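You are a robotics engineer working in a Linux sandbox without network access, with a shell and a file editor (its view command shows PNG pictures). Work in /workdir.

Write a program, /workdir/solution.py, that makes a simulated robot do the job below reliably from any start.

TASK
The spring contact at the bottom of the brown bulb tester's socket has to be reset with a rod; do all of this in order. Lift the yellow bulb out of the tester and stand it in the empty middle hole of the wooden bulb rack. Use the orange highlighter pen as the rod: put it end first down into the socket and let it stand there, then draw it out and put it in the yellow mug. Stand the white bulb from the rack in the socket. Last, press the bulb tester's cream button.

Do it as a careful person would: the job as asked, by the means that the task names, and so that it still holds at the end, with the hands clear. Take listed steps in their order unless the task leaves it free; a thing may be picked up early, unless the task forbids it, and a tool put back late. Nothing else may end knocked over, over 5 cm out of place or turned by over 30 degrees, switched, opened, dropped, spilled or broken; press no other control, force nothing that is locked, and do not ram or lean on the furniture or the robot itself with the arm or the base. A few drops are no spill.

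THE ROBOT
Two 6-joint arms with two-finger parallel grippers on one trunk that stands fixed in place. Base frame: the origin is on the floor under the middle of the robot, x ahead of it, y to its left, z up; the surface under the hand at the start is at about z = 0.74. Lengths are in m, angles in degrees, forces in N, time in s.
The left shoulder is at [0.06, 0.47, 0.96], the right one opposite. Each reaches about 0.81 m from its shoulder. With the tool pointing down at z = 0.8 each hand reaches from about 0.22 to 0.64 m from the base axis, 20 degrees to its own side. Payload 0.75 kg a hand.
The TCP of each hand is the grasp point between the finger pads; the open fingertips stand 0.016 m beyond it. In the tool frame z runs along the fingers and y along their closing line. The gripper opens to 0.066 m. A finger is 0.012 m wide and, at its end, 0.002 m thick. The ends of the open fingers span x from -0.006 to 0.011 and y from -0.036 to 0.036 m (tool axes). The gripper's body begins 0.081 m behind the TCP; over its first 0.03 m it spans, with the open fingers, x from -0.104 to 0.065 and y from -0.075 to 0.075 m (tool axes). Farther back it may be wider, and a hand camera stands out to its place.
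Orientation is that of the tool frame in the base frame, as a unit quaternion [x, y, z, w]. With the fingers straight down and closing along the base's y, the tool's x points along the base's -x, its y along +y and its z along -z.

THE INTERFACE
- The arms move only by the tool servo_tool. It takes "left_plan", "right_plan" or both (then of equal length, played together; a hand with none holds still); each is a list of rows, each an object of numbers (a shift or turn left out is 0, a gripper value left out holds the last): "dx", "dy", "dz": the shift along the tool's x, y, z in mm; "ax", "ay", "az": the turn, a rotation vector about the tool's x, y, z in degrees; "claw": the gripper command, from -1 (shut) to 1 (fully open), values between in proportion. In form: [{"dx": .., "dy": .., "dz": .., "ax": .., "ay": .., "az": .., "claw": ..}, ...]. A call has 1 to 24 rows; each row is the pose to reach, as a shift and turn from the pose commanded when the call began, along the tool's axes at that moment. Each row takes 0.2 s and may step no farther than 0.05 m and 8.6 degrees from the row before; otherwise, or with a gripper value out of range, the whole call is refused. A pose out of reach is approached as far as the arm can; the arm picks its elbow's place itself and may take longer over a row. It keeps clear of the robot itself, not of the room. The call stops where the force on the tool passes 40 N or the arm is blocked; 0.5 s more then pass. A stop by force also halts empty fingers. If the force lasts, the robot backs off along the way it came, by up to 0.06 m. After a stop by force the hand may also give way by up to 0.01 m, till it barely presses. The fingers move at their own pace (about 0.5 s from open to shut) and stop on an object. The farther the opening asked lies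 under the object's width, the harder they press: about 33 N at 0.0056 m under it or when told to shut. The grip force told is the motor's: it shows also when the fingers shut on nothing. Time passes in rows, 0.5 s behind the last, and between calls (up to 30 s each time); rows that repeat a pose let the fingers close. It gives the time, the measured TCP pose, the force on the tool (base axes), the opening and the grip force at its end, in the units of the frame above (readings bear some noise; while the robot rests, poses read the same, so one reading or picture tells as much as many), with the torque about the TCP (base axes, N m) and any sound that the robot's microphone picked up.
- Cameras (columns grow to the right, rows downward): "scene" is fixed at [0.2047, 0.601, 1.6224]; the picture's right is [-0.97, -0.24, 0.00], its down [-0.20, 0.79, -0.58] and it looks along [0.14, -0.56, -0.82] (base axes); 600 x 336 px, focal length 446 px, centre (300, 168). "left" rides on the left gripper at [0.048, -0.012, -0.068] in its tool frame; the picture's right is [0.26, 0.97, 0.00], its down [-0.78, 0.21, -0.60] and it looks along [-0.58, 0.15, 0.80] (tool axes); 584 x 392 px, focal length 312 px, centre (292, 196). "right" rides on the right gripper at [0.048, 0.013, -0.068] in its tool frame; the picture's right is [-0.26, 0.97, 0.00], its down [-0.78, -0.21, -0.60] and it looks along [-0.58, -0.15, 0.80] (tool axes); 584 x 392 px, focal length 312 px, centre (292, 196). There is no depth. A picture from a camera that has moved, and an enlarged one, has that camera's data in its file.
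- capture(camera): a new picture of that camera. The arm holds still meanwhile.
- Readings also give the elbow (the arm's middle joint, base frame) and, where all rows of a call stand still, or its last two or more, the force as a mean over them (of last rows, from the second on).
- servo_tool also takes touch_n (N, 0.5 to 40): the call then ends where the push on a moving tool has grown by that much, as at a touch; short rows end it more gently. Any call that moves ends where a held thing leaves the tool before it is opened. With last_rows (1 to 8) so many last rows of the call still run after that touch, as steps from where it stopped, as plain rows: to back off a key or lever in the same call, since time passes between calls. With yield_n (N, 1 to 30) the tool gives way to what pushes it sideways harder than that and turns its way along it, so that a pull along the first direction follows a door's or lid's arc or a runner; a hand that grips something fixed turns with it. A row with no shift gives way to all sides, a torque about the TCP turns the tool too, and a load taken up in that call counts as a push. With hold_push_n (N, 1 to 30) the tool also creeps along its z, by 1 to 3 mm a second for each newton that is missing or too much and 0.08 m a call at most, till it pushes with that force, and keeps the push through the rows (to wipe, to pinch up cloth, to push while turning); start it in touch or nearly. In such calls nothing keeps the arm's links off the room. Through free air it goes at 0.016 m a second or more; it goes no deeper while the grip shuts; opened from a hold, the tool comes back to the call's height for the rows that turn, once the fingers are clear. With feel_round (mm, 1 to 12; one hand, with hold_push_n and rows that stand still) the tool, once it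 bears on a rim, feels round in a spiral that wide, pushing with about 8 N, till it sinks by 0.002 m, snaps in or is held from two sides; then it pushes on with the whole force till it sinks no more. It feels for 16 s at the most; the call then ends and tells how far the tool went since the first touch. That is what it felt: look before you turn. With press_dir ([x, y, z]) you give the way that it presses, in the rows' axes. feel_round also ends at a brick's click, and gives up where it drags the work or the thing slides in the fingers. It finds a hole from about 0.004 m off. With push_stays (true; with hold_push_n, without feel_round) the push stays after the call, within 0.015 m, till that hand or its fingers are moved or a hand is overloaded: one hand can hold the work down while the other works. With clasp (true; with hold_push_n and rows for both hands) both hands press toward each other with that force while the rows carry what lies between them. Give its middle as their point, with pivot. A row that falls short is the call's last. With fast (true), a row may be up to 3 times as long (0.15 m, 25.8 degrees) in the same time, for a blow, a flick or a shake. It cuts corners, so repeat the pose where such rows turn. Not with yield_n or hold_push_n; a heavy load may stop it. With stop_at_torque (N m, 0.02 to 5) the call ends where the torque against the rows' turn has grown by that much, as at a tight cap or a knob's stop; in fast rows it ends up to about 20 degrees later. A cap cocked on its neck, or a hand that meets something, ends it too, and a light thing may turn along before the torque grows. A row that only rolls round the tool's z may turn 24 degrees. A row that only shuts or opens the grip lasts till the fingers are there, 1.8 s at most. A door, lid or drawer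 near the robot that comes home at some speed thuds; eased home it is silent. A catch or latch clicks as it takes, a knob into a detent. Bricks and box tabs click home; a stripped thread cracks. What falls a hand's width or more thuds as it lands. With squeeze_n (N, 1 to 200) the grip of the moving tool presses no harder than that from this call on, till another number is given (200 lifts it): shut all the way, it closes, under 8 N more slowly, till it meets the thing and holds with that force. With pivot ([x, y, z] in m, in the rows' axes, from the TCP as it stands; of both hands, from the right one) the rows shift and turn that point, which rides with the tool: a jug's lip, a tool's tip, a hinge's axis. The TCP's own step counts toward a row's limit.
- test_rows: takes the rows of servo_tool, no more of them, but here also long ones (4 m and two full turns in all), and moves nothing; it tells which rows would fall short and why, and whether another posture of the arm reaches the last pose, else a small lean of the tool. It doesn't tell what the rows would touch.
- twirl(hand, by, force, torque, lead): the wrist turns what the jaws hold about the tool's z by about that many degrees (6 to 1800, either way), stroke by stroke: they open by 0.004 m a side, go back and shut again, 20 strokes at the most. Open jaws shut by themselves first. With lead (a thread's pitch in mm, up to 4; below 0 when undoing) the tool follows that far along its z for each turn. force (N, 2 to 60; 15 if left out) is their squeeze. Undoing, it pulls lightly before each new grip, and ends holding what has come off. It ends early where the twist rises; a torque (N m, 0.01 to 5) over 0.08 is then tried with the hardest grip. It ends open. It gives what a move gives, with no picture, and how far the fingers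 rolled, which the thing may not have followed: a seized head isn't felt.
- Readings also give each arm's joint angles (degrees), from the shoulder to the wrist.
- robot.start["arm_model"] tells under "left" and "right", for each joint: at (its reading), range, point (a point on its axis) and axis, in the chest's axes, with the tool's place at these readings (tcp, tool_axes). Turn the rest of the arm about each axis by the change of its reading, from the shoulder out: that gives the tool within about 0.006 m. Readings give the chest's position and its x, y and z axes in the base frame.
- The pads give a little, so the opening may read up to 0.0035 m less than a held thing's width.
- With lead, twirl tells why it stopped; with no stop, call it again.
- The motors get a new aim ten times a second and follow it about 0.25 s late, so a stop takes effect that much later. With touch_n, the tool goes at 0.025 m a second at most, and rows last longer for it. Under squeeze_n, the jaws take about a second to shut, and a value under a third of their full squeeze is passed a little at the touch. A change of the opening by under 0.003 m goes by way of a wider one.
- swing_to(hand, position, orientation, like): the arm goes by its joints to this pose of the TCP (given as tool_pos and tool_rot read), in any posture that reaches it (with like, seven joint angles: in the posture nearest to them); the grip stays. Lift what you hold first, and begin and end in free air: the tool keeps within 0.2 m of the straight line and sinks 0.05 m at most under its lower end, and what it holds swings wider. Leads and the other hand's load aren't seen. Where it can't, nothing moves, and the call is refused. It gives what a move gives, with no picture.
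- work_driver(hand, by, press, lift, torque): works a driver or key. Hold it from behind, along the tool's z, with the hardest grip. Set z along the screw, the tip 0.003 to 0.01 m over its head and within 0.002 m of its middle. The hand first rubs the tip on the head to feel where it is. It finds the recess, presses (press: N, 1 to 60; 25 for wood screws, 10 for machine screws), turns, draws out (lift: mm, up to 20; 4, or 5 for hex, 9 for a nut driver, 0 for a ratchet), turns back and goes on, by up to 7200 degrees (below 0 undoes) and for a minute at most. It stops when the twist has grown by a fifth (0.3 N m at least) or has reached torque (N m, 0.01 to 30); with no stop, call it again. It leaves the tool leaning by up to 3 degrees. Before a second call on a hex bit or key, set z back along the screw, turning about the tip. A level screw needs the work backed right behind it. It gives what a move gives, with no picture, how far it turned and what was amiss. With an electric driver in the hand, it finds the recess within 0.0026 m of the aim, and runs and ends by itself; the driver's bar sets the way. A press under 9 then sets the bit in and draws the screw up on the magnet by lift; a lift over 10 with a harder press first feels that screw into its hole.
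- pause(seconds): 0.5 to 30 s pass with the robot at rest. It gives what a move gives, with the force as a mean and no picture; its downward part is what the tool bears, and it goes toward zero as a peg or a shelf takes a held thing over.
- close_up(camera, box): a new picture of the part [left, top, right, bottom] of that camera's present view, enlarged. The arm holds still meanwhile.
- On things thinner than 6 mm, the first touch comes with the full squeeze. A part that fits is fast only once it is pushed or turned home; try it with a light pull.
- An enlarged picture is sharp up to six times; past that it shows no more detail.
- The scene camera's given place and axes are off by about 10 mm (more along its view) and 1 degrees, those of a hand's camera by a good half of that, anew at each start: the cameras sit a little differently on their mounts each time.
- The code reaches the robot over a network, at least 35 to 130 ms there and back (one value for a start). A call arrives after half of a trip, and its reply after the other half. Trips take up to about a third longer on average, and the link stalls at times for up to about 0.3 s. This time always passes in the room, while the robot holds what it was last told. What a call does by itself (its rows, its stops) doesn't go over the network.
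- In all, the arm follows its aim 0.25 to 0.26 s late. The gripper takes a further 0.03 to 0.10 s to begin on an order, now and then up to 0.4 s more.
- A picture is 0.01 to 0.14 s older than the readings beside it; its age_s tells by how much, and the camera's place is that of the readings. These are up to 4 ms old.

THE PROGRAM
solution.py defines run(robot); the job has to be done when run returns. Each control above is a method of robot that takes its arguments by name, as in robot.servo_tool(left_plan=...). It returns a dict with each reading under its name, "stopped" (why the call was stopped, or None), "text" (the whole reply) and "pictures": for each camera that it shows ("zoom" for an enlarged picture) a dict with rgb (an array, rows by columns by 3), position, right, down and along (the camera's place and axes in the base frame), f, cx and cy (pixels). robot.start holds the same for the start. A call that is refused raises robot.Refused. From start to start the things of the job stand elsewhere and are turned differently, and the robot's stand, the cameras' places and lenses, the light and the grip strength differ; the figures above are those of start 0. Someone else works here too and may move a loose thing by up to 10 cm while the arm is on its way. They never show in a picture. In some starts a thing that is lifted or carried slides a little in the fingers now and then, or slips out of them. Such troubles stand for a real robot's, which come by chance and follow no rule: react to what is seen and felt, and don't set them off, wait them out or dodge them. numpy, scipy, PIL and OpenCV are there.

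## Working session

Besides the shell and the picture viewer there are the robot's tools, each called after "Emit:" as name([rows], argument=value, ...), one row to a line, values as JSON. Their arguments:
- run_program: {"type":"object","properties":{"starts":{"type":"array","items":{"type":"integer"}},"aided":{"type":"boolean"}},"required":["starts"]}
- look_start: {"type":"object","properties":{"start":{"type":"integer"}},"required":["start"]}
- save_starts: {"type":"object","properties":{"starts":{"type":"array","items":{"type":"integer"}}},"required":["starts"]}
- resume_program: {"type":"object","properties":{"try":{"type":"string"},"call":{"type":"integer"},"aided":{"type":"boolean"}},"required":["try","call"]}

Start 0 reads:
t: 0.0
left_tool_pos: [0.2963, 0.1951, 1.121]
left_tool_rot: [0.001, 1.0, 0.004, -0.004]
left_wrist_force: [0.1, 0.5, 0.7]
left_wrist_torque: [-0.01, 0.0, -0.02]
left_grip_width: 0.0659
left_grasp_force: 0.0
left_joint angles: [49.3, 2.3, 0.0, 75.6, 0.0, 102.8, 49.2]
left_elbow: [0.1071, 0.416, 1.2572]
right_tool_pos: [0.2814, -0.0714, 1.0473]
right_tool_rot: [0.0, 1.0, -0.006, -0.003]
right_wrist_force: [0.8, 0.9, 0.0]
right_wrist_torque: [-0.02, 0.04, 0.01]
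right_grip_width: 0.0659
right_grasp_force: 0.0
right_joint angles: [61.0, 20.3, 0.0, 64.7, 0.0, 95.8, 60.9]
right_elbow: [0.1379, -0.3299, 1.2211]
chest position: [-0.0001, 0.0001, 0.96]
chest axes: [[1.0, -0.0002, 0.0], [0.0002, 1.0, 0.0], [0.0, 0.0, 1.0]]
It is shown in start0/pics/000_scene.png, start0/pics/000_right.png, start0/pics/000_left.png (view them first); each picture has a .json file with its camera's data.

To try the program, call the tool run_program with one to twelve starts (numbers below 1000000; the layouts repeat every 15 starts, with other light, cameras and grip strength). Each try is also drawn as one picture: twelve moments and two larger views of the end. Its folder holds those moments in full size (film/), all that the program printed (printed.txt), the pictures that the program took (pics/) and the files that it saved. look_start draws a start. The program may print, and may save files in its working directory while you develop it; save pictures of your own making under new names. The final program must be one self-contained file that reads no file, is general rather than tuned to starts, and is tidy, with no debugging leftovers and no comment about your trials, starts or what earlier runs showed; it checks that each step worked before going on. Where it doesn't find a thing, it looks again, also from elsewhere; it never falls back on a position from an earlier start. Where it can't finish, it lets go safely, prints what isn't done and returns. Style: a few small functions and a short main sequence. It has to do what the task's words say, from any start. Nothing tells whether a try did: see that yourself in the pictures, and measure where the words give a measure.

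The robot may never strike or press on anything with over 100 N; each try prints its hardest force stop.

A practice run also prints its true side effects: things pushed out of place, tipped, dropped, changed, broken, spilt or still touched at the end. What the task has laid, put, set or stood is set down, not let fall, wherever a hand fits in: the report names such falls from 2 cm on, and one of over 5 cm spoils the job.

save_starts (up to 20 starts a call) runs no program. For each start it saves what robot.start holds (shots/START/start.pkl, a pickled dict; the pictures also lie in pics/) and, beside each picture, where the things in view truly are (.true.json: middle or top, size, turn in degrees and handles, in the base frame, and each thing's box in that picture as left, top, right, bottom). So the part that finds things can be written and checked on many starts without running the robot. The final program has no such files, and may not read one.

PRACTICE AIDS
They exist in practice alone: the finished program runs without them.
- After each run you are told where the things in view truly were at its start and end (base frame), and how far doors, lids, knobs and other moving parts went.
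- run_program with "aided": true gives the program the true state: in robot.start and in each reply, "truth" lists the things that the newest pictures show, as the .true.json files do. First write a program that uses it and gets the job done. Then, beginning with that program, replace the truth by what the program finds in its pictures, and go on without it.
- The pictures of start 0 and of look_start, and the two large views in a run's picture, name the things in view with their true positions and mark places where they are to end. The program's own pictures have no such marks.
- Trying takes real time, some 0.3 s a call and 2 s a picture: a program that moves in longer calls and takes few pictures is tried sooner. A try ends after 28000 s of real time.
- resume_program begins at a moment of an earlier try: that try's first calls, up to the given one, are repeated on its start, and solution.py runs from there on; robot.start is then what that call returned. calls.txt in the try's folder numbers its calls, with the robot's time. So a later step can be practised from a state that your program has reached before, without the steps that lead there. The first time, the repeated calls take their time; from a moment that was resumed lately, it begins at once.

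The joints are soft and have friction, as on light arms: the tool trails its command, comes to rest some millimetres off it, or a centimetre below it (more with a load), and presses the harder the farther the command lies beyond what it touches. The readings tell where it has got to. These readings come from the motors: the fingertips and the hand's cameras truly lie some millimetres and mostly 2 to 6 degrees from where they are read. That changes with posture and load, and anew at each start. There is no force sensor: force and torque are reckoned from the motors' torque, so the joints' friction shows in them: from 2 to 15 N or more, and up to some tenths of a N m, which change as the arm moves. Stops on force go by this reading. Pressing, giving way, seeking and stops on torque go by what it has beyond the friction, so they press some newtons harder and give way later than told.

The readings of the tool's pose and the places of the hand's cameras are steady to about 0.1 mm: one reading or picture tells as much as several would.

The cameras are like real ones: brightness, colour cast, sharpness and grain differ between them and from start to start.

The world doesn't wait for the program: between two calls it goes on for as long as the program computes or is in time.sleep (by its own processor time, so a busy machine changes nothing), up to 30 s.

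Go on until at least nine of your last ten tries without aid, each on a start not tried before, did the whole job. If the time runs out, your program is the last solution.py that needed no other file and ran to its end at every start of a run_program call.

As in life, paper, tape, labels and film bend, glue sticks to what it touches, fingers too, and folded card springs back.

```bash
cd /workdir; ls -laR . | head -50; cat start0/pics/*.json; nproc; python3 -c "import cv2, scipy, numpy; print(cv2.__version__, scipy.__version__, numpy.__version__)"
```

```text
.:
total 16
drwxr-xr-x  4 agent agent 4096 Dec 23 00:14 .
drwxr-xr-x 22 root  root  4096 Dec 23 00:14 ..
drwxr-xr-x  2 agent agent 4096 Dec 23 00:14 pics
drwxr-xr-x  3 agent agent 4096 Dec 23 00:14 start0

./pics:
total 8
drwxr-xr-x 2 agent agent 4096 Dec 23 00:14 .
drwxr-xr-x 4 agent agent 4096 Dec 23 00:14 ..

./start0:
total 12
drwxr-xr-x 3 agent agent 4096 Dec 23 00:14 .
drwxr-xr-x 4 agent agent 4096 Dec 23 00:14 ..
drwxr-xr-x 2 agent agent 4096 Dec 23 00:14 pics

./start0/pics:
total 944
drwxr-xr-x 2 agent agent   4096 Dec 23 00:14 .
drwxr-xr-x 3 agent agent   4096 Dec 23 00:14 ..
-rw-r--r-- 1 agent agent    194 Jan  1  1970 000_left.json
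-rw-r--r-- 1 agent agent 307045 Jan  1  1970 000_left.png
-rw-r--r-- 1 agent agent    201 Jan  1  1970 000_right.json
-rw-r--r-- 1 agent agent 290730 Jan  1  1970 000_right.png
-rw-r--r-- 1 agent agent    198 Jan  1  1970 000_scene.json
-rw-r--r-- 1 agent agent 347605 Jan  1  1970 000_scene.png
{"position": [0.2489, 0.1825, 1.19], "right": [-0.254, 0.9672, 0.0091], "down": [0.7793, 0.1991, 0.5942], "along": [0.5729, 0.158, -0.8043], "f": 312.0, "cx": 292.0, "cy": 196.0, "age_s": 0.043}{"position": [0.2344, -0.0572, 1.1152], "right": [0.2567, 0.9665, -0.0128], "down": [0.7786, -0.1989, 0.5951], "along": [0.5726, -0.1628, -0.8035], "f": 312.0, "cx": 292.0, "cy": 196.0, "age_s": 0.035}{"position": [0.2047, 0.601, 1.6224], "right": [-0.9707, -0.2402, 0.0], "down": [-0.1958, 0.7914, -0.5791], "along": [0.1391, -0.5621, -0.8153], "f": 446.2, "cx": 300.0, "cy": 168.0, "age_s": 0.049}2
4.12.0 1.16.1 2.3.5
```

View /workdir/start0/pics/000_scene.png

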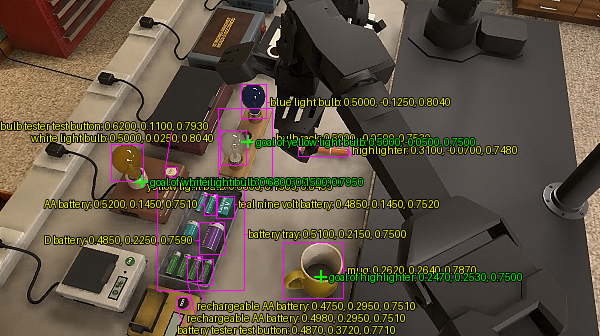

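View /workdir/start0/pics/000_right.png

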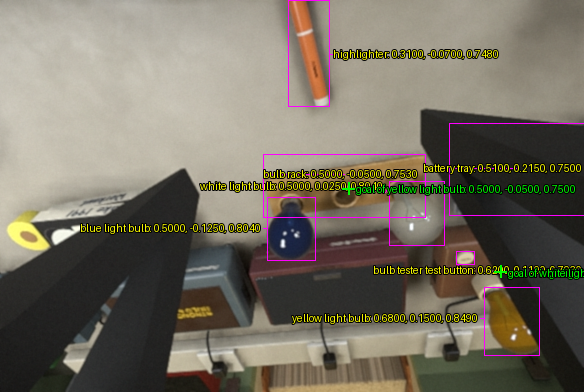

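View /workdir/start0/pics/000_left.png

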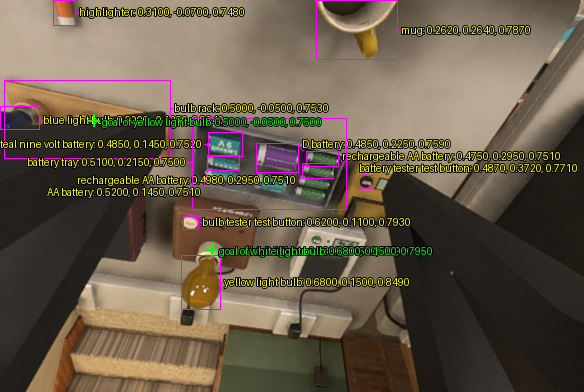

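Emit:
save_starts(starts=[0,1,2,3,4,5,6,7,8,9,10,11,12,13,14,15,16,17,18,19])

```text
shots/0: start.pkl, pics/000_scene.true.json, pics/000_right.true.json, pics/000_left.true.json
shots/1: start.pkl, pics/000_scene.true.json, pics/000_right.true.json, pics/000_left.true.json
shots/2: start.pkl, pics/000_scene.true.json, pics/000_right.true.json, pics/000_left.true.json
shots/3: start.pkl, pics/000_scene.true.json, pics/000_right.true.json, pics/000_left.true.json
shots/4: start.pkl, pics/000_scene.true.json, pics/000_right.true.json, pics/000_left.true.json
shots/5: start.pkl, pics/000_scene.true.json, pics/000_right.true.json, pics/000_left.true.json
shots/6: start.pkl, pics/000_scene.true.json, pics/000_right.true.json, pics/000_left.true.json
start 7: the simulator could not run this start; take another
shots/8: start.pkl, pics/000_scene.true.json, pics/000_right.true.json, pics/000_left.true.json
shots/9: start.pkl, pics/000_scene.true.json, pics/000_right.true.json, pics/000_left.true.json
shots/10: start.pkl, pics/000_scene.true.json, pics/000_right.true.json, pics/000_left.true.json
shots/11: start.pkl, pics/000_scene.true.json, pics/000_right.true.json, pics/000_left.true.json
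shots/12: start.pkl, pics/000_scene.true.json, pics/000_right.true.json, pics/000_left.true.json
shots/13: start.pkl, pics/000_scene.true.json, pics/000_right.true.json, pics/000_left.true.json
shots/14: start.pkl, pics/000_scene.true.json, pics/000_right.true.json, pics/000_left.true.json
shots/15: start.pkl, pics/000_scene.true.json, pics/000_right.true.json, pics/000_left.true.json
shots/16: start.pkl, pics/000_scene.true.json, pics/000_right.true.json, pics/000_left.true.json
shots/17: start.pkl, pics/000_scene.true.json, pics/000_right.true.json, pics/000_left.true.json
shots/18: start.pkl, pics/000_scene.true.json, pics/000_right.true.json, pics/000_left.true.json
shots/19: start.pkl, pics/000_scene.true.json, pics/000_right.true.json, pics/000_left.true.json
```

```bash
cd /workdir; ls shots/0 shots/0/pics; cat shots/0/pics/000_scene.true.json; python3 -c "
import pickle
d=pickle.load(open('shots/0/start.pkl','rb'))
for k,v in d.items():
    if k!='pictures': print(k, ':', v)
print({k:(v if k!='rgb' else v.shape) for k,v in d['pictures']['scene'].items()})
"
```

```text
shots/0:
pics
start.pkl

shots/0/pics:
000_left.json
000_left.png
000_left.true.json
000_right.json
000_right.png
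000_right.true.json
000_scene.json
000_scene.png
000_scene.true.json
{"time_s": 0.0, "things": [{"name": "yellow light bulb", "centre": [0.68, 0.15, 0.849], "size": [0.06, 0.06, 0.108], "yaw": -90.0, "tilt": 0, "foot_top_z": [0.795, 0.903], "box": [111, 144, 143, 181]}, {"name": "bulb rack middle cup", "top": [0.5, -0.05, 0.75], "size": [0.028, 0.028], "yaw": -90.0}, {"name": "highlighter", "centre": [0.31, -0.07, 0.748], "size": [0.122, 0.017, 0.017], "yaw": -174.0, "tilt": 0, "foot_top_z": [0.74, 0.757], "box": [298, 145, 348, 156]}, {"name": "bulb tester socket", "top": [0.68, 0.15, 0.795], "size": [0.028, 0.028], "yaw": -90.0}, {"name": "mug", "centre": [0.262, 0.264, 0.787], "size": [0.116, 0.078, 0.095], "yaw": 36.0, "tilt": 0, "foot_top_z": [0.74, 0.835], "handles": [[0.305, 0.295, 0.795]], "box": [283, 242, 343, 298]}, {"name": "white light bulb", "centre": [0.5, 0.025, 0.804], "size": [0.06, 0.06, 0.108], "yaw": -90.0, "tilt": 0, "foot_top_z": [0.75, 0.858], "box": [220, 130, 246, 165]}, {"name": "bulb tester test button", "centre": [0.62, 0.11, 0.793], "handles": [[0.62, 0.11, 0.796]], "moves": "slides", "axis": [0.0, 0.0, -1.0], "now": -0.0, "shut_open": [0.0, 0.003], "box": [165, 167, 177, 177]}, {"name": "blue light bulb", "centre": [0.5, -0.125, 0.804], "size": [0.06, 0.06, 0.108], "yaw": -90.0, "tilt": 0, "foot_top_z": [0.75, 0.858], "box": [241, 84, 266, 118]}, {"name": "bulb rack", "centre": [0.5, -0.05, 0.753], "size": [0.22, 0.07, 0.026], "yaw": -90.0, "tilt": 0, "foot_top_z": [0.74, 0.766], "box": [218, 108, 272, 180]}, {"name": "D battery", "centre": [0.485, 0.225, 0.759], "size": [0.061, 0.031, 0.031], "yaw": -90.0, "tilt": 0, "foot_top_z": [0.744, 0.775], "box": [199, 222, 224, 254]}, {"name": "teal nine volt battery", "centre": [0.485, 0.145, 0.752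], "size": [0.045, 0.026, 0.017], "yaw": -90.0, "tilt": 0, "foot_top_z": [0.744, 0.761], "box": [216, 196, 234, 218]}, {"name": "rechargeable AA battery", "centre": [0.475, 0.295, 0.751], "size": [0.05, 0.013, 0.013], "yaw": -90.0, "tilt": 0, "foot_top_z": [0.744, 0.757], "box": [197, 259, 213, 284]}, {"name": "rechargeable AA battery", "centre": [0.498, 0.295, 0.751], "size": [0.05, 0.013, 0.013], "yaw": -90.0, "tilt": 0, "foot_top_z": [0.744, 0.757], "box": [187, 256, 202, 281]}, {"name": "battery tray", "centre": [0.51, 0.215, 0.75], "size": [0.23, 0.11, 0.02], "yaw": -90.0, "tilt": 0, "foot_top_z": [0.74, 0.76], "box": [157, 182, 244, 290]}, {"name": "AA battery", "centre": [0.52, 0.145, 0.751], "size": [0.05, 0.013, 0.013], "yaw": -90.0, "tilt": 0, "foot_top_z": [0.744, 0.757], "box": [204, 194, 217, 215]}, {"name": "battery tester test button", "centre": [0.487, 0.372, 0.771], "handles": [[0.487, 0.372, 0.774]], "moves": "slides", "axis": [0.0, 0.0, -1.0], "now": -0.0, "shut_open": [0.0, 0.003], "box": [177, 297, 189, 309]}]}stopped : None
text : t: 0.0
left_tool_pos: [0.2963, 0.1951, 1.121]
left_tool_rot: [0.001, 1.0, 0.004, -0.004]
left_wrist_force: [0.1, 0.5, 0.7]
left_wrist_torque: [-0.01, 0.0, -0.02]
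left_grip_width: 0.0659
left_grasp_force: 0.0
left_joint angles: [49.3, 2.3, 0.0, 75.6, 0.0, 102.8, 49.2]
left_elbow: [0.1071, 0.416, 1.2572]
right_tool_pos: [0.2814, -0.0714, 1.0473]
right_tool_rot: [0.0, 1.0, -0.006, -0.003]
right_wrist_force: [0.8, 0.9, 0.0]
right_wrist_torque: [-0.02, 0.04, 0.01]
right_grip_width: 0.0659
right_grasp_force: 0.0
right_joint angles: [61.0, 20.3, 0.0, 64.7, 0.0, 95.8, 60.9]
right_elbow: [0.1379, -0.3299, 1.2211]
chest position: [-0.0001, 0.0001, 0.96]
chest axes: [[1.0, -0.0002, 0.0], [0.0002, 1.0, 0.0], [0.0, 0.0, 1.0]]
t : 0.0
left_tool_pos : [0.2963, 0.1951, 1.121]
left_tool_rot : [0.001, 1.0, 0.004, -0.004]
left_wrist_force : [0.1, 0.5, 0.7]
left_wrist_torque : [-0.01, 0.0, -0.02]
left_grip_width : 0.0659
left_grasp_force : 0.0
left_joint angles : [49.3, 2.3, 0.0, 75.6, 0.0, 102.8, 49.2]
left_elbow : [0.1071, 0.416, 1.2572]
right_tool_pos : [0.2814, -0.0714, 1.0473]
right_tool_rot : [0.0, 1.0, -0.006, -0.003]
right_wrist_force : [0.8, 0.9, 0.0]
right_wrist_torque : [-0.02, 0.04, 0.01]
right_grip_width : 0.0659
right_grasp_force : 0.0
right_joint angles : [61.0, 20.3, 0.0, 64.7, 0.0, 95.8, 60.9]
right_elbow : [0.1379, -0.3299, 1.2211]
chest position : [-0.0001, 0.0001, 0.96]
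chest axes : [[1.0, -0.0002, 0.0], [0.0002, 1.0, 0.0], [0.0, 0.0, 1.0]]
arm_model : {'left': {'at': [49.35, 2.26, 0.01, 75.59, 0.02, 102.77, 49.23], 'range': [[-175.0, 175.0], [-104.0, 70.0], [0.0, 0.0], [2.0, 178.0], [-175.0, 175.0], [-105.0, 126.0], [-175.0, 175.0]], 'point': [[0.06, 0.47, -0.0481], [0.06, 0.47, 0.0], [0.06, 0.47, 0.0], [0.1065, 0.4159, 0.2974], [0.2338, 0.2676, 0.3395], [0.2975, 0.1934, 0.3606], [0.2968, 0.1942, 0.2559]], 'axis': [[0.0, 0.0, -1.0], [0.7587, 0.6515, 0.0], [0.0, 0.0, 0.0], [0.7587, 0.6515, 0.0], [-0.6368, 0.7417, -0.2106], [0.7587, 0.6514, -0.0003], [0.0073, -0.008, 0.9999]], 'slides': [False, False, False, False, False, False, False], 'tcp': [0.2961, 0.195, 0.1609], 'tool_axes': [[-1.0, 0.0014, 0.0065], [0.0014, 1.0, 0.008], [-0.0065, 0.008, -0.9999]]}, 'right': {'at': [60.96, 20.31, 0.0, 64.67, 0.02, 95.82, 60.9], 'range': [[-175.0, 175.0], [-104.0, 70.0], [0.0, 0.0], [2.0, 178.0], [-175.0, 175.0], [-105.0, 126.0], [-175.0, 175.0]], 'point': [[0.06, -0.47, -0.048], [0.06, -0.47, 0.0], [0.06, -0.47, 0.0], [0.1376, -0.3302, 0.2607], [0.2343, -0.156, 0.2782], [0.2827, -0.0689, 0.287], [0.282, -0.0701, 0.1822]], 'axis': [[0.0, 0.0, 1.0], [-0.8743, 0.4854, 0.0], [0.0, 0.0, 0.0], [-0.8743, 0.4854, 0.0], [0.4835, 0.8709, 0.0875], [-0.8743, 0.4854, 0.0004], [-0.0071, -0.012, -0.9999]], 'slides': [False, False, False, False, False, False, False], 'tcp': [0.2814, -0.0713, 0.0872], 'tool_axes': [[-1.0, -0.0004, 0.0063], [-0.0004, 0.9999, -0.012], [-0.0063, -0.012, -0.9999]]}}
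{'position': array([0.2047, 0.601 , 1.6224]), 'right': array([-0.9707, -0.2402,  0.    ]), 'down': array([-0.1958,  0.7914, -0.5791]), 'along': array([ 0.1391, -0.5621, -0.8153]), 'f': 446.2, 'cx': 300.0, 'cy': 168.0, 'age_s': 0.049, 'rgb': (336, 600, 3)}
```

```bash
cd /workdir; mkdir -p view; python3 -c "
from PIL import Image
import os
S=[s for s in range(15) if s!=7]
for n,grp in enumerate([S[:6],S[6:12],S[12:]+[15,16,17,18]]):
    W=Image.new('RGB',(1200*3//2,336*3*3//2))
    for i,s in enumerate(grp):
        im=Image.open(f'shots/{s}/pics/000_scene.png').resize((900,504),Image.LANCZOS)
        W.paste(im,((i%2)*900,(i//2)*504))
    W.save(f'view/scenes{n}.png')
"
```

```text
(no output)
```

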